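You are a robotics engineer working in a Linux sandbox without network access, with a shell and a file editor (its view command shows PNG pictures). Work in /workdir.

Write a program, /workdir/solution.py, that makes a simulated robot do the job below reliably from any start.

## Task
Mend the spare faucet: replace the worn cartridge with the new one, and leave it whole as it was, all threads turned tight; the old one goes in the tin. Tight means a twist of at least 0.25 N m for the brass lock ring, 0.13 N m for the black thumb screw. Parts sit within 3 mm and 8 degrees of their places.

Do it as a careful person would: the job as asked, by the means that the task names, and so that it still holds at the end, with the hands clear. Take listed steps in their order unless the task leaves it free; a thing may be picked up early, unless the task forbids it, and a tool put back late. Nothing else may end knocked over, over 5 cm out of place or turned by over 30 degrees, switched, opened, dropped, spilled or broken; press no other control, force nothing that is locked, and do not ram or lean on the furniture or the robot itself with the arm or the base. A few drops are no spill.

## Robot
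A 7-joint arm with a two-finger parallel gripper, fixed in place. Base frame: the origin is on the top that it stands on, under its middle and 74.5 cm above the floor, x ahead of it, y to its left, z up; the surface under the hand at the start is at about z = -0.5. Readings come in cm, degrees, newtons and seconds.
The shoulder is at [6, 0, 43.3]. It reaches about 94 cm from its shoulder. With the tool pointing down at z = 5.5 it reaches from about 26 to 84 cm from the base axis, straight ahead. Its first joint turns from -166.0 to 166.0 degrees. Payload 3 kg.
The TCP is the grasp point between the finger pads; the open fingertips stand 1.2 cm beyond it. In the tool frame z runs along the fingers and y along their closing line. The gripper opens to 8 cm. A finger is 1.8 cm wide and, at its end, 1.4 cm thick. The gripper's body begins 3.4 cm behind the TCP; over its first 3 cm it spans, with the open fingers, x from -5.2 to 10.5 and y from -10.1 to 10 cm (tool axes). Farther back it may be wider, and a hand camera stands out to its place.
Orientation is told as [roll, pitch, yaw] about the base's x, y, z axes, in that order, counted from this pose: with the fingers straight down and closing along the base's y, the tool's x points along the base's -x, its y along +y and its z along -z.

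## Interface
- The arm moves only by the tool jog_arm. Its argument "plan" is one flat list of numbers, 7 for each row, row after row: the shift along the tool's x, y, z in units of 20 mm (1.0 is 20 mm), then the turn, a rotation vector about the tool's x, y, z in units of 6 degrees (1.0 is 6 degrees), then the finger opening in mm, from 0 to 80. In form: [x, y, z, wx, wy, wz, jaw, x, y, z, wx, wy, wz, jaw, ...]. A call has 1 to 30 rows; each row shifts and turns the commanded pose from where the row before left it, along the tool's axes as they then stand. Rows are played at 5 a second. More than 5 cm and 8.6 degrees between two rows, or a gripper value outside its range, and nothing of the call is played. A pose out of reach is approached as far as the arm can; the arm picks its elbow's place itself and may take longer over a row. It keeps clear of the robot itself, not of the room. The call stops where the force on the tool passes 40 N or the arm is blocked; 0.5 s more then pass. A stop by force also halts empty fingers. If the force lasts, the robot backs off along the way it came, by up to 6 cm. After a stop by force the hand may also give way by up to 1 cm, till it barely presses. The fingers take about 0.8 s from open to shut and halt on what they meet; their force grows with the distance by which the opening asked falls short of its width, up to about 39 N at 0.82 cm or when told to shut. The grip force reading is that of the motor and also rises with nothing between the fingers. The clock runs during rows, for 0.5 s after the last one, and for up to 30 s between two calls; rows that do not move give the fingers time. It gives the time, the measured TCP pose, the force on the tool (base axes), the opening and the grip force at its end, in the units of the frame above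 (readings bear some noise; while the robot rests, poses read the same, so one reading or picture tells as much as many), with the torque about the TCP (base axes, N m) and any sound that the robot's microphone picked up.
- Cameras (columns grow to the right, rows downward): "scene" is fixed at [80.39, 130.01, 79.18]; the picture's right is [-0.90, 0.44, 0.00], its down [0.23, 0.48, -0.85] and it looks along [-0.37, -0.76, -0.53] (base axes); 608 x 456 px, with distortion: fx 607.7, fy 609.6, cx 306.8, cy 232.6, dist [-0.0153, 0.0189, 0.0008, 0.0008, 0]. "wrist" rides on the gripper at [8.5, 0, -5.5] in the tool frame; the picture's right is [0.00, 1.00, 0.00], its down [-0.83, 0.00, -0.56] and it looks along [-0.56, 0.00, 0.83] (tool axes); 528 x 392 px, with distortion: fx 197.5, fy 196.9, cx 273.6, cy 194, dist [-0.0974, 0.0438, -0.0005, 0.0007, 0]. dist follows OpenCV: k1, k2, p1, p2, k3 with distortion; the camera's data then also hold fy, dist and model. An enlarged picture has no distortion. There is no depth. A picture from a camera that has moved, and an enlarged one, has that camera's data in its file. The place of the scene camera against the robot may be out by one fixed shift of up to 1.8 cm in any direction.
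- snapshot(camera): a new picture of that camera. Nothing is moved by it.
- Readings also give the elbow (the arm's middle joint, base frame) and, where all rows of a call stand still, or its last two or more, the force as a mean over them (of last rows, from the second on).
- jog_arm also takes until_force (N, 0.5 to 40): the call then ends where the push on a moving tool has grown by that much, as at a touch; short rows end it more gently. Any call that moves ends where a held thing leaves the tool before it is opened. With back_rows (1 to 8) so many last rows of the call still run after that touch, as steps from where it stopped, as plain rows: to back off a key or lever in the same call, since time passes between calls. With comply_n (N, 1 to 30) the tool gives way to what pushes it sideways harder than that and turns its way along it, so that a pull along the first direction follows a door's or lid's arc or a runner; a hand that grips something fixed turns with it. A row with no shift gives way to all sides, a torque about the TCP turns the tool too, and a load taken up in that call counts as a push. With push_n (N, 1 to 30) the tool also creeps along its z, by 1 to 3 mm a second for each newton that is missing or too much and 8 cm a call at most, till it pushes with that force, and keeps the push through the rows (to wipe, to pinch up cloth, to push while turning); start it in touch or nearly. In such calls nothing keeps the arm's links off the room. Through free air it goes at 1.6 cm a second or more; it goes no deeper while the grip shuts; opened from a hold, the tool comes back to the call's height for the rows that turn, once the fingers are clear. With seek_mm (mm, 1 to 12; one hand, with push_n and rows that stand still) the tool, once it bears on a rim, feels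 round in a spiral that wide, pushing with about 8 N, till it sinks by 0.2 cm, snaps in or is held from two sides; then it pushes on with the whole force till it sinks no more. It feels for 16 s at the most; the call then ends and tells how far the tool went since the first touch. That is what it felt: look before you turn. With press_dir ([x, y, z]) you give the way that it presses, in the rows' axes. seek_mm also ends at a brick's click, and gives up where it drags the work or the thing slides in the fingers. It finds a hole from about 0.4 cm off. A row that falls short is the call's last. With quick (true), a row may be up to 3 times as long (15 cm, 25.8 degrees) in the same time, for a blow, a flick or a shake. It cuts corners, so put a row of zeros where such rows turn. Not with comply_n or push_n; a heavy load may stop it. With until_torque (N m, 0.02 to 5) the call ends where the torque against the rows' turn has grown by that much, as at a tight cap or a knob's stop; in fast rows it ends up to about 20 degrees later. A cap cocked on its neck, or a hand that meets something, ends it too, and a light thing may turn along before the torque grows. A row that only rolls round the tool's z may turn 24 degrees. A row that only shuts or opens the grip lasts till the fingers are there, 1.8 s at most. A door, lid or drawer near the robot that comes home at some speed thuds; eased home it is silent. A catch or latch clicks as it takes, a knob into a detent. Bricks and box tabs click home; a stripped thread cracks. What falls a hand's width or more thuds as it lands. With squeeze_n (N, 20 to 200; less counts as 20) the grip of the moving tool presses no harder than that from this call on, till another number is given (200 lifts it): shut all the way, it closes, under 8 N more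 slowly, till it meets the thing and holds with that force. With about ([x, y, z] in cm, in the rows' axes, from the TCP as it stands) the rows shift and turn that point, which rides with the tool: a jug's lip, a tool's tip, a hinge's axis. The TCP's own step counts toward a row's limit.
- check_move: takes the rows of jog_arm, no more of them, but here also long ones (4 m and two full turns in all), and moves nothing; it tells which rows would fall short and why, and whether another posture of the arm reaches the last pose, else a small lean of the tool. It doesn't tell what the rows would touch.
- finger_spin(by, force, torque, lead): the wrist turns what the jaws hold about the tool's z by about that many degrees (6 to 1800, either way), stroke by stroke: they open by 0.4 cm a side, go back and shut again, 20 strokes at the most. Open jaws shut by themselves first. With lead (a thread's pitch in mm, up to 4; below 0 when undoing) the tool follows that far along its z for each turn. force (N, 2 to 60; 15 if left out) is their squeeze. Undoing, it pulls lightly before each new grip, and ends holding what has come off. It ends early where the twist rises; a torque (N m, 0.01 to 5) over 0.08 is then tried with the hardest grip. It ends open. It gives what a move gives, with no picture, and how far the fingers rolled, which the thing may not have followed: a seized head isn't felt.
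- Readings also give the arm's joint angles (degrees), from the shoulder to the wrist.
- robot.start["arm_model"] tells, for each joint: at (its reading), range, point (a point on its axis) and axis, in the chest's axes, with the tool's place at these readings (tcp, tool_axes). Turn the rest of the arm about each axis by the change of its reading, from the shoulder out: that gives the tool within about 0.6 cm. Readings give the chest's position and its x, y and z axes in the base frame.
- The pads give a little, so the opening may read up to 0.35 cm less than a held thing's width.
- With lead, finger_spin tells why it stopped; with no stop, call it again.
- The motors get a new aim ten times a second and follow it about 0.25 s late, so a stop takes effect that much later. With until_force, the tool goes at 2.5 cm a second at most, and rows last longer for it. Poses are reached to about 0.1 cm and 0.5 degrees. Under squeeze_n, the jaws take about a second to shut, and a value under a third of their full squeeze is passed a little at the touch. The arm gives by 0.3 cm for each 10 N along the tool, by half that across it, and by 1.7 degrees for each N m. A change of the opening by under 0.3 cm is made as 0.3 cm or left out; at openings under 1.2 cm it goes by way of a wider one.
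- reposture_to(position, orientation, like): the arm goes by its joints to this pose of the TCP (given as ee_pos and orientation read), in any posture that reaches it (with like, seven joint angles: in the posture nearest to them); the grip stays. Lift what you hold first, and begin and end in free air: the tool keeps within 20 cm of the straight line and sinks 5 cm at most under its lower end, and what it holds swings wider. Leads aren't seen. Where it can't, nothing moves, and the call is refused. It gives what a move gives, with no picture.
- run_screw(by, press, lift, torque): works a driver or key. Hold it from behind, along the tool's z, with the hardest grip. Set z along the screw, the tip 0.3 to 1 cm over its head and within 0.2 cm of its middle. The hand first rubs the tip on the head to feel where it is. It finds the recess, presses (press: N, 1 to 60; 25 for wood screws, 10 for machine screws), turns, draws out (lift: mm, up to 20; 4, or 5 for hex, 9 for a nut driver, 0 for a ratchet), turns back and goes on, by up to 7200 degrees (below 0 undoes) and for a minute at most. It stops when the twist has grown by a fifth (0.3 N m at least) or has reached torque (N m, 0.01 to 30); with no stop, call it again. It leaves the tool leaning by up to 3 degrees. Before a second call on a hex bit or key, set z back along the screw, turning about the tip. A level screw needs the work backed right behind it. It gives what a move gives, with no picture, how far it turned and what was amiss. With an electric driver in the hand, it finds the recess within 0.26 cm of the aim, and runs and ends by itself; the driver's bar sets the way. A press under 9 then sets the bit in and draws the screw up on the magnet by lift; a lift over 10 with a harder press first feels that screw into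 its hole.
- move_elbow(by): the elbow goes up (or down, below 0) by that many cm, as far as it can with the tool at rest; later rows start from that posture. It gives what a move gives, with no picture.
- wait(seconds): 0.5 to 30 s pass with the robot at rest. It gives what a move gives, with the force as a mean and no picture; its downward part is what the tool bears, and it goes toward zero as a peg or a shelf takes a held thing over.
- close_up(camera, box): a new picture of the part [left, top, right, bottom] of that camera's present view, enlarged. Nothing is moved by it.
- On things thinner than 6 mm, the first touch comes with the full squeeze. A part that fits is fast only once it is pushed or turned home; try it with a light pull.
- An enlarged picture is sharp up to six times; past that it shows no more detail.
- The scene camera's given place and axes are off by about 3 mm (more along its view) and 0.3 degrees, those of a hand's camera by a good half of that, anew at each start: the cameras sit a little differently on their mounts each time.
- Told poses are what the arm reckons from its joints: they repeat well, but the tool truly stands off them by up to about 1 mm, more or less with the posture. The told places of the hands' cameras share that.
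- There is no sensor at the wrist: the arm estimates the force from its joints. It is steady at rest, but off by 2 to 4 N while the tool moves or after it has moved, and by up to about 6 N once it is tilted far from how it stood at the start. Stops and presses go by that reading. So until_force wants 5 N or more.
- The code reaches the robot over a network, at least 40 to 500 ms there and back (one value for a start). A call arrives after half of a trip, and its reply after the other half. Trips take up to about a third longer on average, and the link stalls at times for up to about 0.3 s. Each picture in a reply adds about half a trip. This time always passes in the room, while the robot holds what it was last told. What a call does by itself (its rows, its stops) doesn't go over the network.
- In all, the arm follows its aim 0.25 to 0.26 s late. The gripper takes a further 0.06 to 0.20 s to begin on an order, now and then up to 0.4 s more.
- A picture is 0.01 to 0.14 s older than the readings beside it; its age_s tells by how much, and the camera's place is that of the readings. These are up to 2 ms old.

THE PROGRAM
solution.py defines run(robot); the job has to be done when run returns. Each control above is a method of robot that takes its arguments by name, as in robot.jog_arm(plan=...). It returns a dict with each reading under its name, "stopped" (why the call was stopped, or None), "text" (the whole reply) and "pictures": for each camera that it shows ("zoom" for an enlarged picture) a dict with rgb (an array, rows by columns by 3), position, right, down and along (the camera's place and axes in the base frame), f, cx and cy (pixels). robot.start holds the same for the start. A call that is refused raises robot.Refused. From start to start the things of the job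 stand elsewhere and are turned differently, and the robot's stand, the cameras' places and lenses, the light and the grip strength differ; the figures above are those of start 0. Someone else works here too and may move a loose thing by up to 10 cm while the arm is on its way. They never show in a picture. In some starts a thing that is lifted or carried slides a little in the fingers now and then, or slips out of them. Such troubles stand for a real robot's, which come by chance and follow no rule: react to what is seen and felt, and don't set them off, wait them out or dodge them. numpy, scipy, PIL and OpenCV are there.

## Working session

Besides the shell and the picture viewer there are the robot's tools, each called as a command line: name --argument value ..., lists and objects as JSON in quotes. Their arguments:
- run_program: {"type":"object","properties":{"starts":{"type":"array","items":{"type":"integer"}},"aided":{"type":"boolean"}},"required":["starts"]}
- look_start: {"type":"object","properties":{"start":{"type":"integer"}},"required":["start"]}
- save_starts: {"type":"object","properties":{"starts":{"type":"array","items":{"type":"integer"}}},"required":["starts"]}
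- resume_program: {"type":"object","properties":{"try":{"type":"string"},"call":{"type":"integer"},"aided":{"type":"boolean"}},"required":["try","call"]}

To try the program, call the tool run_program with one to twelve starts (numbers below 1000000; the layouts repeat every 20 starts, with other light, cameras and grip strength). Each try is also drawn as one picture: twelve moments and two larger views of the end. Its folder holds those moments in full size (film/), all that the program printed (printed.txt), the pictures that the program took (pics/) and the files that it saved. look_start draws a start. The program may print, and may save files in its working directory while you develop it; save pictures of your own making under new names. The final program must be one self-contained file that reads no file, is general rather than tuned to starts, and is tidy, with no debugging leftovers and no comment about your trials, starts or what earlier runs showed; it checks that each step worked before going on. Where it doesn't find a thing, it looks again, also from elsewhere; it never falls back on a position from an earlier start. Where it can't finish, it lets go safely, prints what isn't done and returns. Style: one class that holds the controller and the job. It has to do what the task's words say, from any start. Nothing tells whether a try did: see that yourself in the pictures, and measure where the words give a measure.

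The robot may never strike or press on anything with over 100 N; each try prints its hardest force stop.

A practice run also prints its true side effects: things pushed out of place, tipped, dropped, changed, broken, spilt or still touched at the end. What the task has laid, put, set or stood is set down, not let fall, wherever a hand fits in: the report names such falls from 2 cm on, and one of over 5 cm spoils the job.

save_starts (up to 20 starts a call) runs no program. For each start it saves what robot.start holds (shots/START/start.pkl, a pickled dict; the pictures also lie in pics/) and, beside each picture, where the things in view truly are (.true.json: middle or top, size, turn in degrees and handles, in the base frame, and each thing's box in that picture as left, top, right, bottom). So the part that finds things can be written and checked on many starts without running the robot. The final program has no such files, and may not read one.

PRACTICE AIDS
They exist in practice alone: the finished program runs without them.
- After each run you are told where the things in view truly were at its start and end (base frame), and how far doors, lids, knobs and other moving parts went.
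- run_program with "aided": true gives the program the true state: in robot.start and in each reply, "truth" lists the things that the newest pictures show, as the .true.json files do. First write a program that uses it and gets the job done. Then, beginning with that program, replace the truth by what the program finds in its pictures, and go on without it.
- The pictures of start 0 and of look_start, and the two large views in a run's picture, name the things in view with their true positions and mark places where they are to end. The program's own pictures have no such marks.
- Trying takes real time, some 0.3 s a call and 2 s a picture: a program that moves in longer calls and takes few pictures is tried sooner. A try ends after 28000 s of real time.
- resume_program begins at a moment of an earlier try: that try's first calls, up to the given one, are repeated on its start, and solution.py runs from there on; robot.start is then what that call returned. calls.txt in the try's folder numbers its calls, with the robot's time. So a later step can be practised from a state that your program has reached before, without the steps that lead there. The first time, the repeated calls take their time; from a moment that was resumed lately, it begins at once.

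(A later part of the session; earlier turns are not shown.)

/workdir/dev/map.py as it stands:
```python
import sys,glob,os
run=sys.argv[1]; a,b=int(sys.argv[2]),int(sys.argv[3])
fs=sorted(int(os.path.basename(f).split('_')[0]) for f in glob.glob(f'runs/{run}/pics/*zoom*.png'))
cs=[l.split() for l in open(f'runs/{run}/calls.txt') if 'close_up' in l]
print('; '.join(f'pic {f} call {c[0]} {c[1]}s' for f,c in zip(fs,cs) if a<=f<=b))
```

```bash
cd /workdir && ls runs | tail -30; cat dev/mk.py; cat dev/harness.py; cat dev/probe.py; cat dev/x119.py; cat dev/f.sh
```

```text
063_start119
064_start119
065_start40
065_start41
065_start42
065_start43
065_start45
065_start46
065_start48
065_start50
065_start52
065_start54
065_start57
065_start58
066_start43
067_start43
068_start52
069_start46
070_start124
070_start125
070_start126
070_start127
070_start128
070_start129
070_start130
070_start131
070_start132
070_start133
070_start134
070_start135
"""mk.py [stop=key] [resume=run:key] [extra=file]"""
import sys, pickle, zlib, base64
s = open('/workdir/dev/main.py').read() + open('/workdir/dev/harness.py').read()
for a in sys.argv[1:]:
    k, v = a.split('=', 1)
    if k == 'stop': s += f"CONFIG['stop'] = {v!r}\n"
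    if k == 'extra': s += open(v).read()
    if k == 'resume':
        run, key = v.split(':'); n, d = pickle.load(open(f'/workdir/runs/{run}/states.pkl', 'rb'))[key]; print('resume at call', n)
        s += f"CONFIG['resume'] = {key!r}, {base64.b64encode(zlib.compress(pickle.dumps(d)))!r}\nCONFIG['call'] = {n}\n"
compile(s, 'solution.py', 'exec'); open('/workdir/solution.py', 'w').write(s)


# ================================================================ DEV HARNESS
import pickle, traceback, time, base64, zlib, sys
NAMES = {'new cartridge': 'new', 'worn cartridge': 'worn', 'tap lever': 'lever', 'chrome dome': 'dome', 'black thumb screw': 'screw', 'brass lock ring': 'ring', 'spare faucet': 'faucet', 'scrap': 'tin', 'tap parts board': 'board'}
CENTRE = {'new': (0, 0, 3.55), 'worn': (0, 0, 3.55), 'lever': (3.27, 0, 1.35), 'dome': (0, 0, 1.38), 'screw': (0, 0, 1.17), 'ring': (0, 0, .85), 'faucet': (3.13, 0, 5.0), 'tin': (0, 0, .45)}
KEEP = ('aim', 'opening', 'lens', 'mount', 'mount_error', 'tints', 'floor', 'scale', 'furniture', 'board', 'board_size', 'tin_size', 'places', 'threaded')
LOG = open('log.txt', 'w'); PICS = []; LAST = {}; JOINTS = []
np.set_printoptions(suppress=True, precision=2, linewidth=200)
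_locate, _study = locate, study
def study(picture, *a):
    d = dict(picture); d['rgb'] = cv2.imencode('.jpg', picture['rgb'], [1, 95])[1]
    PICS.append(dict(pic=d, args=a[:2], tag='', camera='wrist')); v = _study(picture, *a); v.id = len(PICS) - 1; return v
_loose = locate_loose
def locate(*a):
    LAST['r'] = r = _locate(*a); return r
def locate_loose(views, n, solids, guesses, scatter):
    t0 = time.process_time(); r = _loose(views, n, solids, guesses, scatter); f = sys._getframe(1)
    j = f.f_locals['self']; ids = [v.id for v in views]
    PICS[ids[0]].update(tag=f'{n} {f.f_locals["carrier"]} {r[0]:.2f}', name=n, scatter=scatter, guesses=guesses, result=r, ids=ids)
    j.log('  hunch', ids[0], n, f.f_locals['carrier'], r[0], j.error(n, r[1]), f'{time.process_time() - t0:.1f}s')
    return r
class Proxy:
    def __init__(self, robot): self._r = robot; self.n = 0; self.start = robot.start; self.Refused = robot.Refused; self.job = None
    def __getattr__(self, k):
        f = getattr(self._r, k)
        def g(**a):
            j = self.job
            if k == 'jog_arm' and j and j.held() and getattr(j, 'drop_in', None) is not None:
                rows = np.reshape(a['plan'], (-1, 7)); j.drop_in -= len(rows) * 0.2
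                if j.drop_in < 0:
                    keep = max(1, int(len(rows) + j.drop_in / 0.2)); rows = np.vstack([rows, np.zeros((3, 7))])[:keep + 3]; rows[keep - 1:, 6] = 10 * j.state['width'] + 4; j.drop_in = None
                    self.n += 2; f(plan=rows.ravel().tolist()); r = dict(f(plan=[0.0] * 7)); r['stopped'] = 'the held thing left the tool'; j.log('DROP', j.held(), (inv(j.board) @ shift(*r['ee_pos']))[:3, 3]); j.dropped = j.held()
                    return r
            if self.n > CONFIG.get('most', 1e9): raise Done()
            self.n += 1; r = f(**a)
            if self.job: self.job.absorb(k, a, r)
            return r
        return g
class Done(BaseException): pass
class Dev(FaucetMender):
    def log(self, *a): print(self.robot.n, f"{self.state['clock']:.0f}s", *[round(float(v), 3) if isinstance(v, (float, np.floating)) else v for v in a], file=LOG, flush=True)
    def absorb(self, k, a, r):
        if 'elbow' in r and self.board is not None: self.elbows.append(apply(inv(self.pose('faucet')), np.array([r['elbow']]))[0, 0])
        if 'joint angles' in r: JOINTS.append((self.robot.n, k, r['joint angles'], r['elbow'], r['ee_pos'], r['orientation']))
        if r.get('heard'): self.log('heard', r['heard'])
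        if k == 'check_move' and 'fall short' in r['text']: self.log('check', r['text'][:130])
        if r.get('stopped') and "row's line" not in r['stopped']: self.log('STOP', r['stopped'][:70], r.get('the tool went since the first touch', ''), r['moment'][2], r['joint angles'][6])
        if k == 'reposture_to': self.log('elbow', self.state['joint angles'][2], r['joint angles'][2], np.subtract(r['ee_pos'], self.state['ee_pos']), r['clock'] - self.state['clock'])
        for t in r.get('truth') or []:
            n = NAMES.get(t['name'])
            if n:
                t['c'] = np.array(t.get('centre', t.get('top'))); o = self.T.get(n); self.T[n] = t
                if o is not None and n in self.places and 'hand' not in self.chain(n) and norm(o['c'] - t['c']) > 0.9: self.log('!! MOVED', n, o['c'], t['c'], t.get('tilt'), 'tool', self.tool[:3, 3])
    def error(self, n, pose):
        if n not in self.T: return ''
        t = self.T[n]; e = apply(pose, np.array([CENTRE[n]]) * self.scale)[0] - t['c']; p = {'new': 90, 'worn': 90, 'tin': 180}.get(n, 360)
        tilt = np.degrees(np.arccos(np.clip(pose[2, 2], -1, 1)))
        return f"err {e} tilt {tilt:.1f}/{t.get('tilt')}" + ('' if n in ('ring', 'dome', 'screw') else f" yaw {(heading(pose) - t['yaw'] + 90 + p / 2) % p - p / 2:.1f}")
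    def yaws(self):
        T = self.T
        if all(n in T for n in ('faucet', 'lever', 'new')): f = T['faucet']['yaw']; return f"F{f:.0f} L{(T['lever']['yaw'] - f + 180) % 360 - 180:.0f}/{T['lever']['tilt']} N{(T['new']['yaw'] - f + 45) % 90 - 45:.0f}"
    def snap(self):
        d = {k: getattr(self, k) for k in KEEP}; d['lens'] = {**self.lens, 'rgb': self.lens['rgb'].shape}; d['furniture'] = self.furniture[2:]; d['tin'] = self.solids.get('tin')
        return pickle.loads(pickle.dumps(d))
    def restore(self, d):
        vars(self).update(d); self.lens = {**self.lens, 'rgb': np.zeros(self.lens['rgb'], np.uint8)}; self.furniture = STAND + self.furniture
        self.solids = faucet_solids(self.scale)
        if d['tin']: self.solids['tin'] = d['tin']
    def look(self, *a):
        v = super().look(*a); s = self.snap(); s['furniture'] = []
        PICS[-1].update(snap=s, tool=self.tool, width=self.state['width'], truth=dict(self.T), tag='wide'); return v
    def see(self, name, scatter, guesses=None, *a):
        c = self.places[name][0]; before = self.pose(name); t0 = time.process_time(); ok = super().see(name, scatter, guesses, *a); score, pose = LAST['r']
        PICS[-1].update(tag=f'{name} {c} {score:.2f}', name=name, scatter=scatter, guesses=guesses, result=(score, pose))
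        d = inv(self.tool) @ pose @ inv(before) @ self.tool
        self.log('see' if ok else 'MISS', f'#{len(PICS) - 1}', name, c, score, self.error(name, pose), f'chg {d[:3, 3]} {rotvec(d).round(1)}' if c == 'hand' else '', f'{time.process_time() - t0:.1f}s')
        return ok
    def see_tin(self):
        ok = super().see_tin(); self.log('tin', f'#{len(PICS) - 1}', ok, ok and (self.error('tin', self.pose('tin')), self.tin_size * 2), self.T.get('tin', {}).get('size')); return ok
    def find_board(self):
        super().find_board(); t = self.T.get('board', {}); self.log('board', self.board[:2, 3], heading(self.board), self.board_size * 2, t.get('c'), t.get('yaw'), t.get('size'))
    def calibrate(self):
        super().calibrate(); self.log('CAL', self.scale, 'floor', self.floor, self.T.get('faucet', {}).get('foot_top_z'), self.error('dome', self.pose('dome')), self.mount_error[:3, 3], rotvec(self.mount_error))
    def press(self, name, *a, **k):
        h = super().press(name, *a, **k); self.log('PRESS', name, h, self.T.get(name, {}).get('tilt'), self.yaws()); return h
    def grip(self, goal, width, squeeze=200):
        name = sys._getframe(1).f_locals.get('name')
        if sys._getframe(1).f_code.co_name == 'pick': self.drop_in = CONFIG.get('drops', {}).pop(self.key, None)
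        try: super().grip(goal, width, squeeze)
        finally: self.log('grip' if sys._getframe(1).f_code.co_name == 'pick' else '  stroke', name, self.state['width'] / self.scale, self.state['grip_force'], (inv(goal) @ self.tool)[:3, 3], self.state['contact_force'], self.T.get(name, {}).get('yaw'), self.yaws())
    def pick(self, name, *a):
        r = super().pick(name, *a); self.log('  lifted' if r else 'NOGRASP', name, len(a[0]), self.state['contact_force']); return r
    def pull(self, *a):
        r = super().pull(*a); self.log('  pull' if r else '!! PULL', self.held(), self.height(self.held()), self.state['contact_force']); return r
    def shove(self, name):
        p = self.pose(name); self.log('DRAG', name, (inv(self.pose('faucet')) @ p)[:3, 3]); super().shove(name); self.log('DRAG to', (inv(self.pose('faucet')) @ self.pose(name))[:3, 3])
    def survey(self):
        super().survey(); self.log('SURVEY', self.scale, 'floor', self.floor, self.T.get('faucet', {}).get('foot_top_z'))
    def approach(self, goals, costs, lift, target=None):
        t0 = time.process_time(); i = super().approach(goals, costs, lift, target); g = goals[i]
        if len(goals) > 3: self.log('approach', len(goals), 'wrist', round(wrist_turn(g)), 'lean', round(np.degrees(np.arccos(min(1, -g[2, 2])))), 'gap', self.clearance([g], target), 'at', (inv(self.board) @ g)[:2, 3], 'r', round(radius(g)), f'{time.process_time() - t0:.1f}s')
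        return i
    def twist(self, *a):
        r = super().twist(*a); self.log('  twist', r, *a); return r
    def steer(self, goal, speed, force):
        ok = super().steer(goal, speed, force)
        if self.held(): n = self.held(); self.log('  steer', ok, 'h', self.height(n), 'off', (self.pose(n) - self.seat(n))[:2, 3], self.state['contact_force'], 'tilt', self.T.get(n, {}).get('tilt'))
        return ok
    def release(self, carrier, pose):
        n = self.held(); self.log('release', n, carrier, 'dz', self.pose(n)[2, 3] - pose[2, 3], self.state['contact_force'], 'tilt', self.T.get(n, {}).get('tilt'), self.yaws()); super().release(carrier, pose)
    def attempt(self, step, *a):
        key = ' '.join([step.__name__, *a])
        self.key = key
        if self.skip:
            if key != self.skip: return None
            self.skip = None
        self.log('====', key, 'elbow', self.elbows and np.array([min(self.elbows), max(self.elbows), self.elbows[-1]]).round()); self.elbows = []; abs(self.state['joint angles'][2]) > 50 and self.log('!! POSTURE', self.state['joint angles']); self.states[key] = (self.robot.n, self.snap())
        if key == CONFIG.get('stop'): raise Done()
        if key in CONFIG: CONFIG[key](self)
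        def logged(*a):
            try: step(*a)
            except self.troubles as e:
                self.log('!! SETBACK', e, [f.name for f in traceback.extract_tb(e.__traceback__)][1:], self.state['joint angles']); raise
        return super().attempt(logged, *a)
    def verdict(self):
        T = self.T
        if not all(n in T for n in PARTS): return
        f = T['faucet']; z0 = f['foot_top_z'][0]
        self.log('END', {n: (round(T[n]['foot_top_z'][0] - z0 - (PARTS[n].seat + 11.93 * (n == 'screw')) * float(self.scale), 2), T[n]['tilt']) for n in PARTS if n != 'worn'},
                 'lever yaw', T['lever']['yaw'] - f['yaw'], 'new yaw', (T['new']['yaw'] - f['yaw'] + 45) % 90 - 45, 'worn', T['worn']['c'] - T['tin']['c'], 'faucet', f['yaw'] - self.yaw0 if hasattr(self, 'yaw0') else '')
def run(robot):
    p = Proxy(robot)
    if 'resume' in CONFIG:
        j = Dev.__new__(Dev); j.robot = p; j.troubles = RuntimeError, LookupError, robot.Refused; j.setbacks, j.dice = 0, np.random.default_rng(0); j.threaded = set(); j.skip, blob = CONFIG['resume']; j.restore(pickle.loads(zlib.decompress(base64.b64decode(blob)))); j.read(robot.wait(seconds=0.5)); p.n = CONFIG['call'] + 1
    else: j = Dev(p); j.skip = None
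    j.T = {}; j.elbows = []; j.states = {}; p.job = j; j.absorb('', {}, robot.start)
    if 'faucet' in j.T: j.yaw0 = j.T['faucet']['yaw']
    try: j.mend()
    except Done: pass
    except Exception: j.log('CRASH', traceback.format_exc())
    finally:
        j.verdict(); pickle.dump(JOINTS, open('joints.pkl', 'wb')); pickle.dump(PICS, open('pics.pkl', 'wb')); pickle.dump(j.states, open('states.pkl', 'wb'))
CONFIG = {}
def run(robot):
    s = robot.start
    print({k: s.get(k) for k in ('clock','ee_pos','contact_force','moment','width','stopped','heard')})
    r = robot.snapshot(camera='scene')
    for t in r['truth']:
        if t['name'] in ('chrome dome','tap parts board','spare faucet','tap lever', 'black thumb screw'): print(t['name'], t.get('centre'), t.get('yaw'), t.get('tilt'), t.get('foot_top_z'))
def _lose(j):
    j.threaded.discard('screw'); j.opening = 1.5; j.aim = j.tool
    j.note('lever', 'lost', shift(z=2.5) @ j.pose('lever'))
CONFIG['remove lever'] = _lose
awk -v a=$2 -v b=$3 '$1>=a && $1<=b' runs/$1/log.txt | grep -E "${4:-grip |release|approach|SETBACK|MISS|hunch.* 0\.[4567][0-9]* err|PRESS|DROP}" | sed -E "s/'//g; s/ F-?[0-9]+ L.*//; s/ [0-9.]+s$//; s/^([0-9]+) [0-9]+s/\1/; s/  +/ /g" | cut -c1-${5:-130}
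```

```bash
cd /workdir && ls runs/070_start128 runs/070_start128/film; cat runs/070_start128/printed.txt; sed -n 1,3p runs/070_start128/calls.txt | cut -c1-300; grep -n "" runs/070_start128/calls.txt | sed -n 270,400p | cut -c1-200; cat dev/sheet.py
```

```text
runs/070_start128:
calls.txt
film
film.png
pics
printed.txt
solution.py

runs/070_start128/film:
00_0s.png
01_36s.png
02_74s.png
03_109s.png
04_176s.png
05_262s.png
06_416s.png
07_572s.png
08_751s.png
09_882s.png
10_1035s.png
11_1182s.png
Not done (the new part is not home): fit the new cartridge; fit and tighten the lock ring; fit the dome; fit the lever; fit and tighten the thumb screw
1 0.2 s snapshot
2 2.2 s jog_arm
3 4.1 s jog_arm
270:270 495.4 s jog_arm
271:271 495.5 s close_up
272:272 496.1 s close_up
273:273 498.2 s check_move
274:274 500.6 s jog_arm
275:275 506.5 s jog_arm
276:276 506.6 s close_up
277:277 508.1 s jog_arm
278:278 509.1 s jog_arm
279:279 511.2 s jog_arm
280:280 512.1 s jog_arm
281:281 513.1 s jog_arm
282:282 514.4 s jog_arm
283:283 514.5 s close_up
284:284 516.2 s jog_arm
285:285 516.4 s check_move
286:286 519.7 s jog_arm
287:287 520.5 s jog_arm
288:288 520.7 s close_up
289:289 522.7 s jog_arm
290:290 525.6 s jog_arm
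291:291 526.8 s jog_arm
292:292 529.3 s jog_arm
293:293 532.0 s jog_arm
294:294 533.9 s jog_arm
295:295 534.0 s close_up
296:296 534.9 s check_move
297:297 537.8 s jog_arm
298:298 541.6 s jog_arm
299:299 541.8 s close_up
300:300 542.5 s close_up
301:301 543.7 s jog_arm
302:302 546.2 s jog_arm
303:303 548.6 s jog_arm
304:304 549.5 s jog_arm
305:305 550.5 s jog_arm
306:306 551.9 s jog_arm
307:307 552.0 s close_up
308:308 553.4 s jog_arm
309:309 553.8 s check_move
310:310 558.0 s jog_arm
311:311 560.0 s jog_arm
312:312 560.2 s close_up
313:313 561.6 s jog_arm
314:314 563.6 s jog_arm
315:315 564.7 s jog_arm
316:316 566.1 s jog_arm
317:317 567.0 s jog_arm
318:318 567.2 s close_up
319:319 568.0 s check_move
320:320 571.7 s jog_arm
321:321 572.5 s jog_arm
322:322 572.7 s close_up
323:323 573.8 s close_up
324:324 575.2 s jog_arm
325:325 575.4 s close_up
326:326 577.2 s jog_arm
327:327 578.5 s jog_arm
328:328 580.7 s jog_arm
329:329 587.3 s jog_arm
330:330 589.8 s jog_arm
331:331 590.6 s jog_arm
332:332 592.1 s jog_arm
333:333 593.4 s jog_arm
334:334 594.5 s jog_arm
335:335 594.6 s check_move
336:336 595.9 s jog_arm
337:337 597.5 s jog_arm
338:338 599.6 s jog_arm
339:339 603.8 s jog_arm
340:340 605.1 s jog_arm
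341:341 605.9 s jog_arm
342:342 606.1 s check_move
343:343 607.3 s jog_arm
344:344 608.4 s jog_arm
345:345 610.5 s jog_arm
346:346 615.0 s jog_arm
347:347 616.2 s jog_arm
348:348 617.1 s jog_arm
349:349 617.4 s check_move
350:350 620.8 s jog_arm
351:351 622.0 s reposture_to
352:352 623.1 s reposture_to
353:353 624.2 s jog_arm
354:354 626.2 s jog_arm
355:355 631.7 s jog_arm
356:356 632.9 s jog_arm
357:357 633.9 s jog_arm
358:358 635.4 s jog_arm
359:359 636.5 s jog_arm
360:360 636.7 s check_move
361:361 640.1 s jog_arm
362:362 642.6 s jog_arm
363:363 642.7 s close_up
364:364 645.0 s jog_arm
365:365 647.9 s jog_arm
366:366 649.2 s jog_arm
367:367 651.6 s jog_arm
368:368 654.3 s jog_arm
369:369 655.7 s jog_arm
370:370 655.9 s close_up
371:371 656.8 s check_move
372:372 660.2 s jog_arm
373:373 661.1 s jog_arm
374:374 661.2 s close_up
375:375 662.5 s close_up
376:376 664.0 s jog_arm
377:377 664.2 s close_up
378:378 666.0 s jog_arm
379:379 667.0 s jog_arm
380:380 669.0 s jog_arm
381:381 675.7 s jog_arm
382:382 678.1 s jog_arm
383:383 678.9 s jog_arm
384:384 680.4 s jog_arm
385:385 681.6 s jog_arm
386:386 682.7 s jog_arm
387:387 682.9 s check_move
388:388 684.1 s jog_arm
389:389 685.8 s jog_arm
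390:390 687.8 s jog_arm
391:391 692.0 s jog_arm
392:392 693.2 s jog_arm
393:393 694.1 s jog_arm
394:394 694.3 s check_move
395:395 697.7 s jog_arm
396:396 698.8 s jog_arm
397:397 700.8 s jog_arm
398:398 705.3 s jog_arm
399:399 706.8 s jog_arm
400:400 707.6 s jog_arm
import sys,glob,os
from PIL import Image, ImageDraw
out=sys.argv[1]
W=int(os.environ.get("W",100)); H=W*74//100; C=1900//W; A=int(os.environ.get("A",0)); B=int(os.environ.get("B",9999))
sheets=[]
for run in sys.argv[2:]:
    fs=sorted(glob.glob(f'runs/{run}/pics/*zoom*.png'), key=lambda f:int(os.path.basename(f).split('_')[0]))
    fs=[f for f in fs if A<=int(os.path.basename(f).split("_")[0])<=B]
    im=Image.new('RGB',(W*C,H*((len(fs)+C-1)//C)+14))
    d=ImageDraw.Draw(im); d.text((2,1),run,fill=(255,255,255))
    for i,f in enumerate(fs):
        im.paste(Image.open(f).convert('RGB').resize((W,H)),(W*(i%C),14+H*(i//C)))
        d.text((W*(i%C)+2,H*(i//C)+16),os.path.basename(f).split('_')[0],fill=(255,255,0))
    sheets.append(im)
im=Image.new('RGB',(W*C,sum(s.height for s in sheets))); y=0
for s in sheets: im.paste(s,(0,y)); y+=s.height
im.save(out)
```

```bash
cd /workdir && python3 dev/map.py 070_start128 300 400; W=230 A=48 B=71 python3 dev/sheet.py m1.png 070_start128; W=135 A=40 python3 dev/sheet.py m2.png 070_start130; cat runs/070_start130/printed.txt
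```

```text
pic 303 call 264 482.2s; pic 311 call 271 495.5s; pic 312 call 272 496.1s; pic 316 call 276 506.6s; pic 324 call 283 514.5s; pic 329 call 288 520.7s; pic 336 call 295 534.0s; pic 341 call 299 541.8s; pic 342 call 300 542.5s; pic 349 call 307 552.0s; pic 354 call 312 560.2s; pic 360 call 318 567.2s; pic 365 call 322 572.7s; pic 366 call 323 573.8s; pic 368 call 325 575.4s
Not done (stopped in row 2: the arm was blocked (upper arm on something outside); the commanded pose is now the measured one): fit the new cartridge; fit and tighten the lock ring; fit the dome; fit the lever; fit and tighten the thumb screw
```

View /workdir/m1.png

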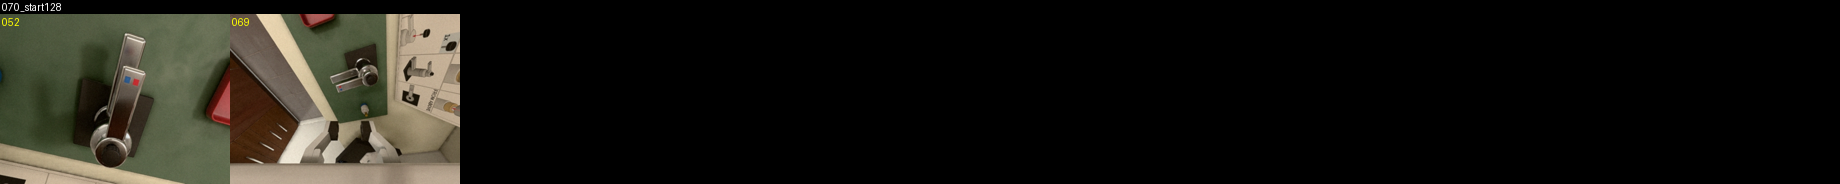

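```bash
cd /workdir && W=230 A=340 B=480 python3 dev/sheet.py m1.png 070_start128; W=135 A=300 python3 dev/sheet.py m2.png 070_start130; python3 dev/map.py 070_start130 330 520
```

```text
pic 335 call 292 565.4s; pic 339 call 296 574.3s; pic 340 call 297 575.3s; pic 348 call 304 585.2s; pic 353 call 309 594.2s; pic 359 call 315 602.5s; pic 369 call 324 615.0s; pic 374 call 329 622.3s; pic 379 call 334 629.8s; pic 383 call 338 643.1s; pic 389 call 343 651.5s; pic 394 call 348 659.1s; pic 398 call 352 663.0s; pic 402 call 356 669.0s; pic 406 call 360 674.8s; pic 416 call 369 704.6s; pic 422 call 375 712.8s; pic 423 call 376 713.8s; pic 427 call 380 720.9s; pic 439 call 391 735.9s; pic 443 call 395 741.9s; pic 448 call 400 749.4s; pic 456 call 407 768.5s; pic 462 call 413 776.7s; pic 463 call 414 777.5s; pic 464 call 415 778.4s; pic 468 call 419 787.7s
```

View /workdir/m1.png

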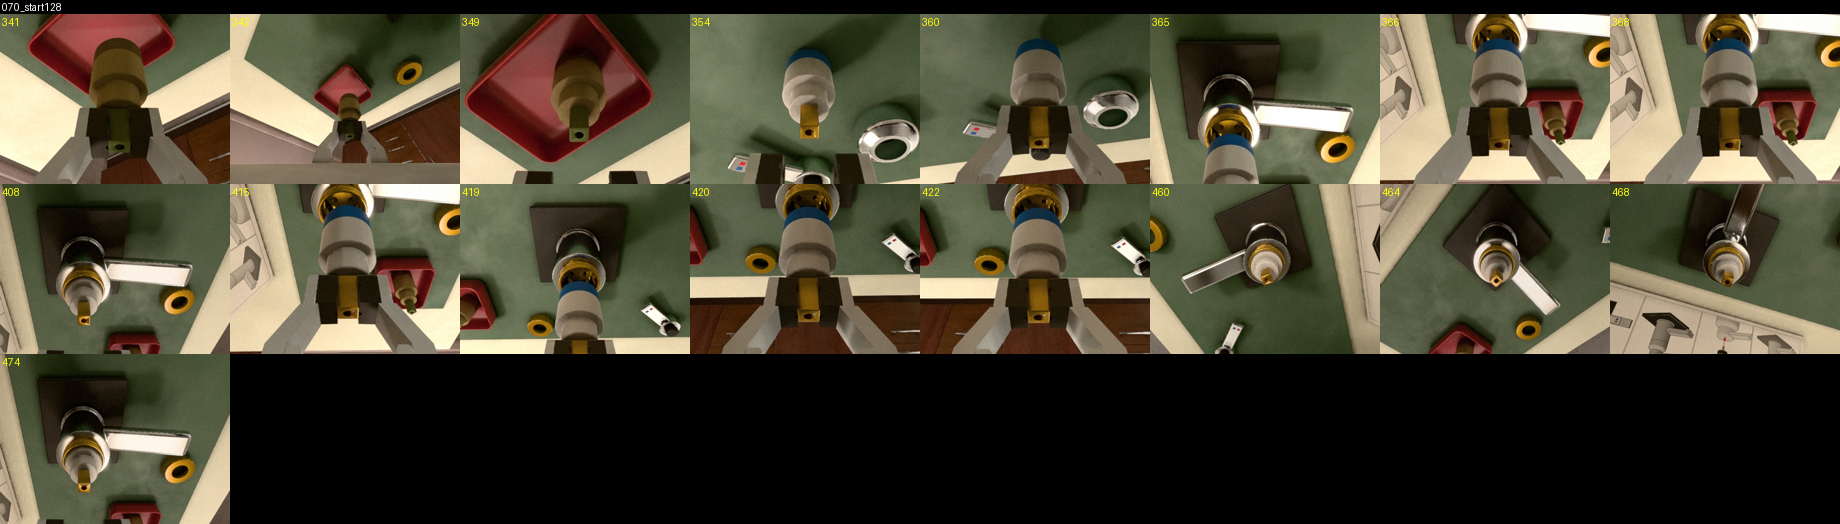

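View /workdir/m2.png

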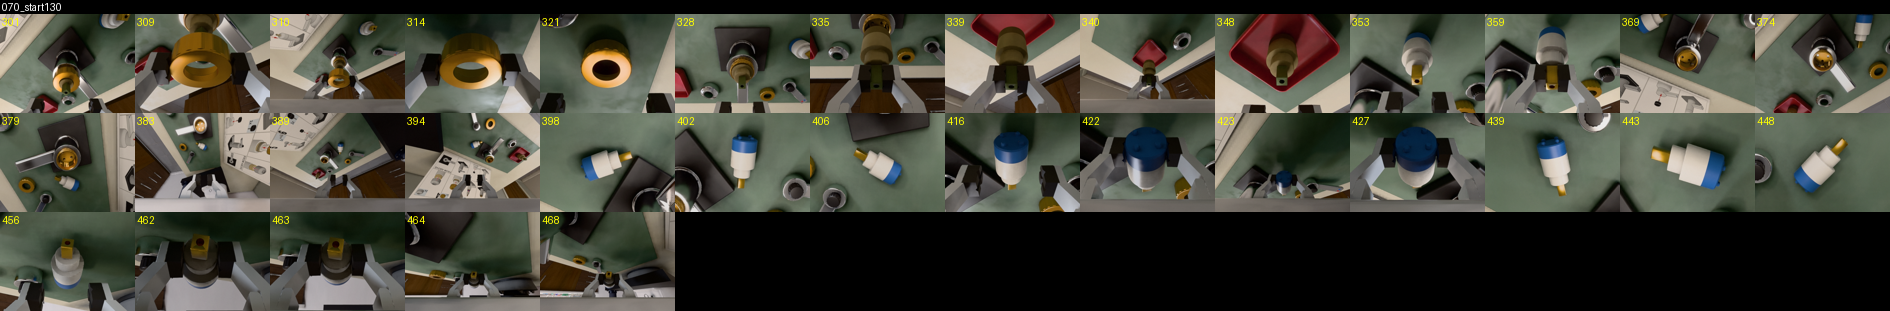

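```bash
cd /workdir && cat > dev/probe3.py <<'EOF'
import numpy as np
def run(robot):
    s = robot.start
    print({k: s.get(k) for k in ('clock','ee_pos','contact_force','width','stopped','heard')})
    def show(r):
        T = {t['name']: t for t in r.get('truth') or []}
        print(r['ee_pos'], r['contact_force'], r['width'], (r['stopped'] or '')[:40], r.get('heard'), [(n[:5], T[n].get('foot_top_z'), T[n].get('yaw'), T[n].get('tilt')) for n in ('new cartridge','spare faucet') if n in T])
    robot.snapshot(camera='scene')
    show(robot.wait(seconds=0.5))
    for i in range(12):
        r = robot.jog_arm(plan=[0,0,0.05,0,0,0,0]); show(r)
        if r['contact_force'][2] > 36 or r['stopped']: break
EOF
cp dev/probe3.py solution.py; ls runs/070_start130/film; tail -40 runs/070_start130/calls.txt | tr '\n' ';'
```

```text
00_0s.png
01_32s.png
02_60s.png
03_103s.png
04_143s.png
05_205s.png
06_256s.png
07_355s.png
08_444s.png
09_612s.png
10_722s.png
11_826s.png
406 768.2 s jog_arm;407 768.5 s close_up;408 770.1 s jog_arm;409 772.4 s jog_arm;410 773.8 s jog_arm;411 775.4 s jog_arm;412 776.4 s jog_arm;413 776.7 s close_up;414 777.5 s close_up;415 778.4 s close_up;416 780.7 s check_move;417 785.5 s jog_arm;418 787.4 s jog_arm;419 787.7 s close_up;420 790.1 s check_move;421 792.3 s jog_arm;422 798.1 s jog_arm;423 799.1 s jog_arm;424 800.5 s jog_arm;425 801.9 s jog_arm;426 802.9 s jog_arm;427 805.2 s jog_arm;428 806.2 s jog_arm;429 807.2 s jog_arm;430 808.2 s jog_arm;431 809.2 s jog_arm;432 810.2 s jog_arm;433 811.1 s jog_arm;434 812.1 s jog_arm;435 813.1 s jog_arm;436 814.1 s jog_arm;437 815.1 s jog_arm;438 816.2 s jog_arm;439 817.2 s jog_arm;440 818.2 s jog_arm;441 819.2 s jog_arm;442 820.2 s jog_arm;443 822.4 s jog_arm;444 823.4 s jog_arm;445 825.7 s jog_arm;
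```

resume_program --try "070_start128" --call 330 --aided true

```text
start 128: the program ran to its end; ended at 601 s after 14 calls; force stops 0; side effects: bt new is still touched; picture: runs/071_start128/film.png
truly, at the start (base frame, cm): new cartridge middle [33.9, 27.0, 4.3], turned 116.0 degrees; tap lever middle [48.2, 40.5, 14.2], turned -139.0 degrees; chrome dome middle [50.4, 38.0, 11.2], turned -139.0 degrees; black thumb screw middle [50.4, 38.0, 14.7], turned -139.0 degrees; scrap top [59.7, 58.6, 1.1], turned -139.0 degrees; spare faucet middle [48.3, 40.4, 5.8], turned -139.0 degrees; tap parts board middle [46.8, 42.1, 0.2], turned -139.0 degrees
truly, at the end (base frame, cm): new cartridge middle [50.5, 38.1, 10.9], turned 41.0 degrees; tap lever middle [31.1, 37.8, 2.1], turned 87.0 degrees; brass lock ring middle [46.0, 53.9, 1.6], turned -9.0 degrees; chrome dome middle [24.8, 29.6, 2.1], turned -93.0 degrees; black thumb screw middle [27.7, 38.0, 2.6], turned 11.0 degrees; worn cartridge middle [58.3, 57.3, 4.7], turned -90.0 degrees; scrap top [59.7, 58.6, 1.1], turned -139.0 degrees; spare faucet middle [48.3, 40.4, 5.8], turned -139.0 degrees; tap parts board middle [46.9, 42.1, 0.2], turned -139.0 degrees; tap leaflet middle [65.3, 21.0, 12.9], turned -139.0 degrees; tin middle [59.7, 58.6, 2.1], turned -139.0 degrees
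{'clock': 589.8, 'ee_pos': [50.66, 38.12, 14.85], 'contact_force': [-4.9, -1.6, 23.9], 'width': 0.97, 'stopped': None, 'heard': None}
[50.66, 38.12, 14.84] [-4.8, -1.6, 23.7] 0.97  None [('new c', [8.0, 15.4], 41.0, 3), ('spare', [0.7, 10.9], -139.0, 0)]
[50.66, 38.11, 14.8] [-4.6, -1.6, 24.0] 0.97  None [('new c', [7.9, 15.3], 41.0, 3), ('spare', [0.7, 10.9], -139.0, 0)]
[50.67, 38.1, 14.6] [-4.4, -1.4, 24.1] 0.97  None [('new c', [7.7, 15.1], 41.0, 3), ('spare', [0.7, 10.9], -139.0, 0)]
[50.63, 38.13, 14.52] [-4.4, -1.1, 23.9] 0.97  None [('new c', [7.6, 15.1], 41.0, 3), ('spare', [0.7, 10.9], -139.0, 0)]
[50.62, 38.12, 14.46] [-4.7, -1.0, 23.4] 0.97  None [('new c', [7.6, 15.0], 41.0, 3), ('spare', [0.7, 10.9], -139.0, 0)]
[50.63, 38.12, 14.4] [-5.0, -1.2, 23.5] 0.97  None [('new c', [7.5, 14.9], 41.0, 3), ('spare', [0.7, 10.9], -139.0, 0)]
[50.63, 38.1, 14.28] [-4.9, -2.2, 24.1] 0.97  None [('new c', [7.4, 14.8], 41.0, 3), ('spare', [0.7, 10.9], -139.0, 0)]
[50.65, 38.12, 14.21] [-4.3, -1.7, 24.3] 0.97  None [('new c', [7.3, 14.7], 41.0, 3), ('spare', [0.7, 10.9], -139.0, 0)]
[50.65, 38.12, 14.17] [-4.8, -2.2, 24.9] 0.97  None [('new c', [7.3, 14.7], 41.0, 3), ('spare', [0.7, 10.9], -139.0, 0)]
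[50.65, 38.12, 14.17] [-8.2, -3.0, 28.2] 0.97  None [('new c', [7.3, 14.7], 41.0, 3), ('spare', [0.7, 10.9], -139.0, 0)]
[50.64, 38.12, 14.16] [-6.8, -4.0, 29.7] 0.97  None [('new c', [7.3, 14.7], 41.0, 3), ('spare', [0.7, 10.9], -139.0, 0)]
[50.64, 38.1, 14.15] [-10.3, -4.9, 32.9] 0.97  None [('new c', [7.2, 14.6], 41.0, 2), ('spare', [0.7, 10.9], -139.0, 0)]
[50.64, 38.1, 14.14] [-11.2, -5.6, 34.9] 0.97  None [('new c', [7.2, 14.6], 41.0, 2), ('spare', [0.7, 10.9], -139.0, 0)]
```

View /workdir/runs/070_start130/film.png

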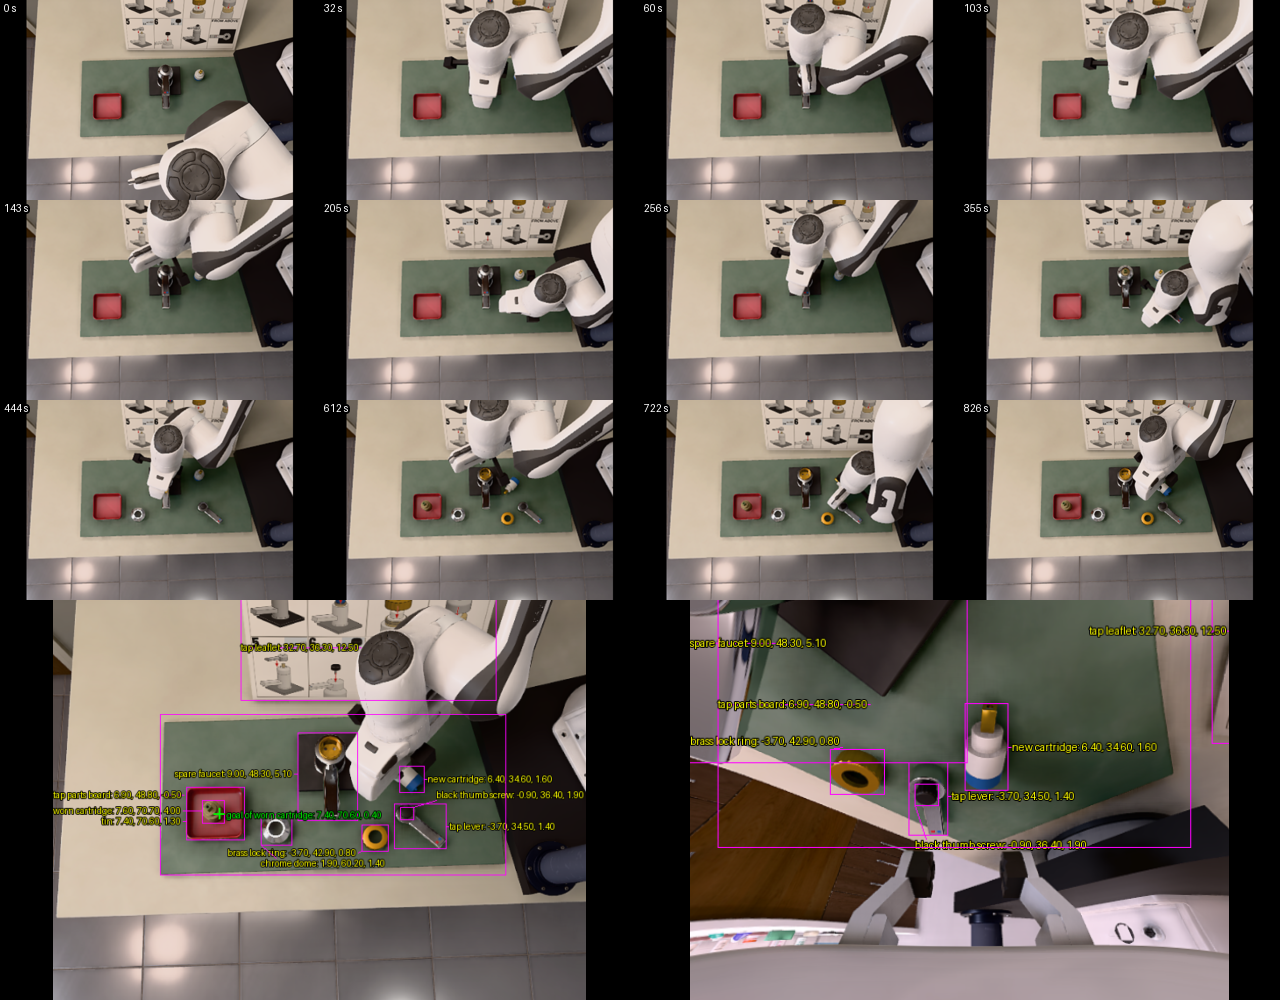

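```bash
cd /workdir && cat > dev/probe3.py <<'EOF'
import numpy as np
from scipy.spatial.transform import Rotation
def run(robot):
    s = robot.start
    def show(r, tag=''):
        T = {t['name']: t for t in r.get('truth') or []}
        print(tag, r['ee_pos'], r['orientation'][:2], r['contact_force'], r['moment'][:2], (r['stopped'] or '')[:40], r.get('heard') or '', [(T[n].get('foot_top_z'), T[n].get('tilt')) for n in ('new cartridge',) if n in T])
    robot.snapshot(camera='scene')
    r = robot.wait(seconds=0.5); show(r)
    R = Rotation.from_euler('xyz', r['orientation'], degrees=True).as_matrix() @ np.diag([-1, 1, -1])
    def mv(d, **k):
        v = R.T @ np.array(d) / 2
        return robot.jog_arm(plan=[*map(float, v), 0, 0, 0, 0], **k)
    for i in range(3): show(mv([-0.1, -0.045, 0]), 'side')
    for i in range(16):
        r = mv([0, 0, -0.1]); show(r)
        if r['contact_force'][2] > 36 or r['stopped']: break
EOF
cp dev/probe3.py solution.py
```

```text
(no output)
```

resume_program --try "070_start128" --call 330 --aided true

```text
start 128: the program ran to its end; ended at 607 s after 21 calls; force stops 0; side effects: bt new is still touched; picture: runs/072_start128/film.png
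truly, at the start (base frame, cm): new cartridge middle [33.9, 27.0, 4.3], turned 116.0 degrees; tap lever middle [48.2, 40.5, 14.2], turned -139.0 degrees; chrome dome middle [50.4, 38.0, 11.2], turned -139.0 degrees; black thumb screw middle [50.4, 38.0, 14.7], turned -139.0 degrees; scrap top [59.7, 58.6, 1.1], turned -139.0 degrees; spare faucet middle [48.3, 40.4, 5.8], turned -139.0 degrees; tap parts board middle [46.8, 42.1, 0.2], turned -139.0 degrees
truly, at the end (base frame, cm): new cartridge middle [50.5, 38.0, 10.7], turned 41.0 degrees; tap lever middle [31.1, 37.8, 2.1], turned 87.0 degrees; brass lock ring middle [46.0, 53.9, 1.6], turned -9.0 degrees; chrome dome middle [24.8, 29.6, 2.1], turned -93.0 degrees; black thumb screw middle [27.7, 38.0, 2.6], turned 11.0 degrees; worn cartridge middle [58.3, 57.3, 4.7], turned -90.0 degrees; scrap top [59.7, 58.6, 1.1], turned -139.0 degrees; spare faucet middle [48.3, 40.4, 5.8], turned -139.0 degrees; tap parts board middle [46.9, 42.1, 0.2], turned -139.0 degrees; tap leaflet middle [65.3, 21.0, 12.9], turned -139.0 degrees; tin middle [59.7, 58.6, 2.1], turned -139.0 degrees
 [50.66, 38.12, 14.84] [0.0, -1.2] [-4.6, -1.5, 23.7] [-0.17, 0.07]   [([8.0, 15.4], 3)]
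side [50.65, 38.11, 14.82] [0.1, -1.4] [-2.9, 0.8, 21.7] [-0.03, 0.07]   [([7.9, 15.4], 3)]
side [50.64, 38.1, 14.82] [0.1, -1.5] [-0.9, 0.5, 21.0] [-0.02, 0.02]   [([7.9, 15.3], 2)]
side [50.61, 38.08, 14.81] [0.0, -1.8] [1.6, 1.9, 19.4] [0.03, -0.22]   [([7.9, 15.3], 2)]
 [50.57, 38.09, 14.78] [0.0, -1.9] [1.4, 1.8, 21.3] [-0.01, -0.22]   [([7.9, 15.3], 2)]
 [50.57, 38.08, 14.67] [-0.1, -1.9] [1.4, 2.0, 21.5] [-0.22, -0.1]   [([7.8, 15.2], 2)]
 [50.56, 38.07, 14.55] [-0.1, -1.9] [1.5, 0.8, 21.5] [-0.06, -0.01]   [([7.7, 15.0], 2)]
 [50.57, 38.06, 14.51] [0.0, -1.8] [1.0, 1.9, 22.4] [-0.06, 0.19]   [([7.6, 15.0], 2)]
 [50.57, 38.05, 14.39] [-0.1, -1.9] [3.7, 1.2, 22.5] [-0.07, 0.13]   [([7.5, 14.9], 2)]
 [50.58, 38.05, 14.25] [0.0, -1.8] [1.8, 1.6, 22.7] [-0.08, 0.04]   [([7.4, 14.7], 2)]
 [50.58, 38.05, 14.25] [0.0, -1.8] [1.8, 1.7, 22.5] [-0.08, 0.06]   [([7.4, 14.7], 2)]
 [50.58, 38.08, 14.12] [-0.1, -1.7] [0.9, 1.4, 23.7] [-0.1, -0.06]   [([7.3, 14.6], 2)]
 [50.58, 38.07, 14.12] [-0.1, -1.8] [0.0, 0.9, 25.7] [-0.07, -0.04]   [([7.3, 14.6], 2)]
 [50.58, 38.06, 13.95] [0.0, -1.8] [0.2, 1.8, 24.0] [-0.1, -0.02]   [([7.1, 14.4], 2)]
 [50.57, 38.06, 13.91] [0.0, -1.9] [1.9, 1.3, 23.9] [-0.14, -0.18]   [([7.0, 14.4], 2)]
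 [50.57, 38.06, 13.91] [0.0, -1.9] [-1.3, 0.6, 27.9] [-0.21, -0.02]   [([7.0, 14.4], 2)]
 [50.57, 38.06, 13.91] [0.0, -1.9] [-1.8, -0.2, 30.3] [-0.19, -0.05]   [([7.0, 14.4], 2)]
 [50.58, 38.06, 13.91] [0.0, -1.9] [-2.8, -1.0, 32.4] [-0.19, -0.07]   [([7.0, 14.4], 2)]
 [50.58, 38.06, 13.9] [0.0, -1.9] [-3.7, -1.6, 34.6] [-0.12, -0.09]   [([7.0, 14.4], 2)]
 [50.58, 38.06, 13.9] [0.0, -1.9] [-4.6, -2.3, 37.5] [-0.19, 0.06]   [([7.0, 14.4], 2)]
```

```bash
cd /workdir && for n in new dome lever; do echo == $n; grep -h "release $n faucet" runs/0[3-6]*/log.txt | sed -E 's/.*dz ([-0-9.]+) \[([^]]*)\].*tilt ([0-9None]+).*/\1 \2 t\3/; s/,//g' | awk '{printf "%s/%d/%s  ", $1, $4, $5} END {print ""}' | cut -c1-1500; done; echo; grep -h "pull worn" runs/0[5-6]*/log.txt | awk '{printf "%s/%s ", $5, $8}' | cut -c1-900; echo; for n in new dome lever; do echo == $n; grep -h "PRESS $n" runs/0[3-6]*/log.txt | awk '{print $5}' | sort -n | awk '{a[NR]=$1} END {print NR, a[1], a[int(NR*0.1)+1], a[int(NR/2)], a[int(NR*0.9)], a[NR-3], a[NR-2], a[NR-1], a[NR]}'; done
```

```text
== new
-0.14/20/t0  -0.186/2/t0  -0.153/22/t1  -0.135/21/t1  -0.004/21/t1  -0.084/22/t1  -0.125/2/t0  -0.052/21/t0  0.04/22/t0  0.004/21/t2  -0.041/0/t1  -0.104/2/t0  0.476/20/t2  -0.207/18/t0  0.375/1/t3  -0.09/22/t0  -0.082/2/t0  -0.159/13/t0  0.039/-1/t0  -0.152/1/t0  -0.178/0/t0  -0.137/1/t0  -0.075/4/t0  -0.109/22/t1  0.729/-2/t3  -0.169/21/t0  -0.019/19/t1  -0.081/-2/t0  -0.1/22/t1  -0.123/22/t0  -0.118/19/t0  -0.049/20/t0  -0.118/3/t0  -0.211/-1/t0  -0.077/1/t1  -0.168/1/t0  -0.104/23/t1  -0.162/-2/t0  -0.081/17/t0  -0.154/21/t1  -0.191/0/t0  -0.099/21/t0  -0.12/24/t0  -0.094/23/t1  -0.019/21/t0  -0.006/22/t2  -0.171/19/t0  0.131/21/t0  -0.081/0/t1  -0.027/0/t1  -0.007/1/t0  -0.117/20/t0  -0.071/20/t1  -0.19/18/t1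  -0.163/0/t0  -0.025/0/t0  0.015/20/t2  -0.157/1/t0  -0.041/19/t1  -0.279/17/t0  -0.204/1/t0  -0.184/1/t0  -0.108/1/t1  -0.134/21/t1  -0.137/23/t0  -0.107/22/t0  -0.116/25/t0  -0.214/19/t0  -0.15/-2/t0  -0.03/29/t1  -0.129/27/t0  -0.203/18/t1  -0.183/19/t0  -0.156/25/t0  -0.129/21/t1  -0.154/19/t0  -0.129/19/t1  -0.161/16/t0  -0.076/27/t0  -0.19/20/t0  0.142/20/t0  -0.066/0/t0  -0.164/22/t0  -0.048/23/t0  -0.069/21/t0  -0.139/23/t1  -0.05/25/t0  -0.237/17/t1  -0.095/24/t0  
== dome
0.031/1/t0  -0.003/3/t0  0.043/-1/t0  0.045/1/t0  0.075/1/t0  0.143/1/t1  0.158/1/t1  0.093/0/t0  0.117/3/t0  0.095/2/t0  0.011/3/t0  0.22/1/t1  0.149/3/t1  0.141/1/t1  -0.016/1/t0  0.195/0/t1  0.038/1/t1  0.001/1/t0  0.035/0/t0  0.117/2/t0  0.059/0/t1  0.058/0/t0  0.091/0/t1  0.042/1/t0  0.105/1/t0  0.104/1/t0  0.137/1/t1  0.054/0/t1  0.083/1/t1  -0.02/0/t0  0.053/0/t1  -0.063/0/t1  0.074/0/t0  0.63/-17/t5  0.024/2/t0  0.057/1/t1  -0.042/-1/t0  -0.065/1/t1  -0.018/3/t0  0.08/0/t0  0.02/2/t0  0.034/2/t0  -0.012/0/t0  0.043/0/t0  -0.015/3/t0  0.017/2/t0  0.039/1/t1  0.039/1/t0  0.012/-2/t0  0.125/1/t1  0.056/-1/t0  0.037/0/t1  0.129/5/t1  0.041/2/t0  0.054/-1/t1  0.144/0/t1  0.016/3/t0  0.112/1/t0  0.067/2/t1  0.122/0/t0  -0.087/1/t0  0.038/1/t0  
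== lever
0.188/-1/t1  0.191/-3/t1  -0.281/2/t1  0.056/1/t2  0.031/1/t0  0.001/0/t1  0.011/0/t0  -0.032/1/t1  0.258/-2/t1  -0.03/0/t1  0.272/0/t1  0.016/2/t1  0.041/1/t1  -0.071/0/t0  0.132/1/t1  0.05/-2/t3  -0.004/1/t0  0.291/0/t1  -0.032/2/t0  0.366/0/t0  0.274/-1/t0  -0.075/1/t1  -0.027/2/t0  0.006/0/t1  0.077/0/t0  0.035/1/t0  -0.01/1/t1  0.008/0/t1  0.059/0/t1  -0.106/0/t1  -0.078/0/t0  -0.157/0/t1  0.006/0/t1  -0.058/0/t1  0.009/0/t0  -0.05/0/t0  -0.071/0/t0  -0.026/0/t0  -0.003/-1/t1  -0.063/3/t2  -0.202/-1/t0  -0.022/-1/t1  0.273/0/t0  -0.127/3/t0  -0.057/2/t1  -0.028/2/t1  0.232/-3/t1  -0.033/0/t1  0.002/0/t0  -0.042/-1/t1  0.086/3/t0  0.251/0/t1  0.06/-1/t0  0.376/-2/t1  0.379/0/t6  0.638/0/t1  0.034/0/t1  0.068/0/t2  -0.139/2/t1  0.249/0/t1  

4.33/-2.2] 4.73/-2.5] 3.79/0.8] 5.08/0.1] 3.4/0.3] 5.12/-0.7] 4.02/-1.8] 4.82/-1.4] 4.03/-0.1] 5.1/-0.1] 3.56/-1.1] 5.07/-2.3] 4.07/1.7] 4.78/0.5] 3.563/1.1] 5.101/1.8] 4.07/1.2] 4.86/0.3] 3.82/-1.9] 4.92/-3.0] 3.343/-2.5] 5.113/-2.0] 3.8/-3.5] 5.15/-3.2] 3.86/0.7] 4.94/-0.9] 3.78/-2.4] 5.05/-2.9] 4.0/0.1] 4.88/-2.0] 3.78/0.1] 4.96/-0.5] 4.23/2.7] 4.75/2.4] 3.88/0.2] 5.05/-2.7] 3.71/1.3] 5.07/0.4] 3.94/-1.2] 4.72/0.8] 4.09/-0.1] 4.7/-1.3] 4.11/2.1] 4.95/0.5] 3.82/0.8] 5.0/-1.7] 3.91/-1.7] 5.05/-2.4] 3.79/-2.9] 4.88/-2.9] 4.09/-1.7] 4.83/-3.1] 3.75/-0.1] 5.06/-1.0] 3.87/0.3] 4.84/-0.3] 4.01/-0.4] 3.66/-1.4] 5.15/-1.2] 3.84/-1.1] 5.07/-2.0] 3.871/-0.8] 5.22/-2.5] 3.97/0.0] 5.11/-0.7] 3.48/0.8] 5.12/1.9] 

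== new
91 -0.048 -0.015 0.009 0.036 0.055 0.063 0.28 0.465
== dome
61 -0.046 -0.022 0.004 0.026 0.039 0.04 0.041 0.056
== lever
258 -0.608 -0.243 0.004 0.109 0.289 0.3 0.349 0.35
```

```bash
cd /workdir && cat > dev/probe4.py <<'EOF'
def run(robot):
    s = robot.start
    print({k: s.get(k) for k in ('clock','ee_pos','orientation','contact_force','width','stopped','joint angles','elbow')})
    r = robot.wait(seconds=0.5)
    print({k: r.get(k) for k in ('clock','ee_pos','orientation','contact_force','width','stopped','joint angles','elbow')})
    robot.snapshot(camera='scene')
EOF
cp dev/probe4.py solution.py
```

```text
(no output)
```

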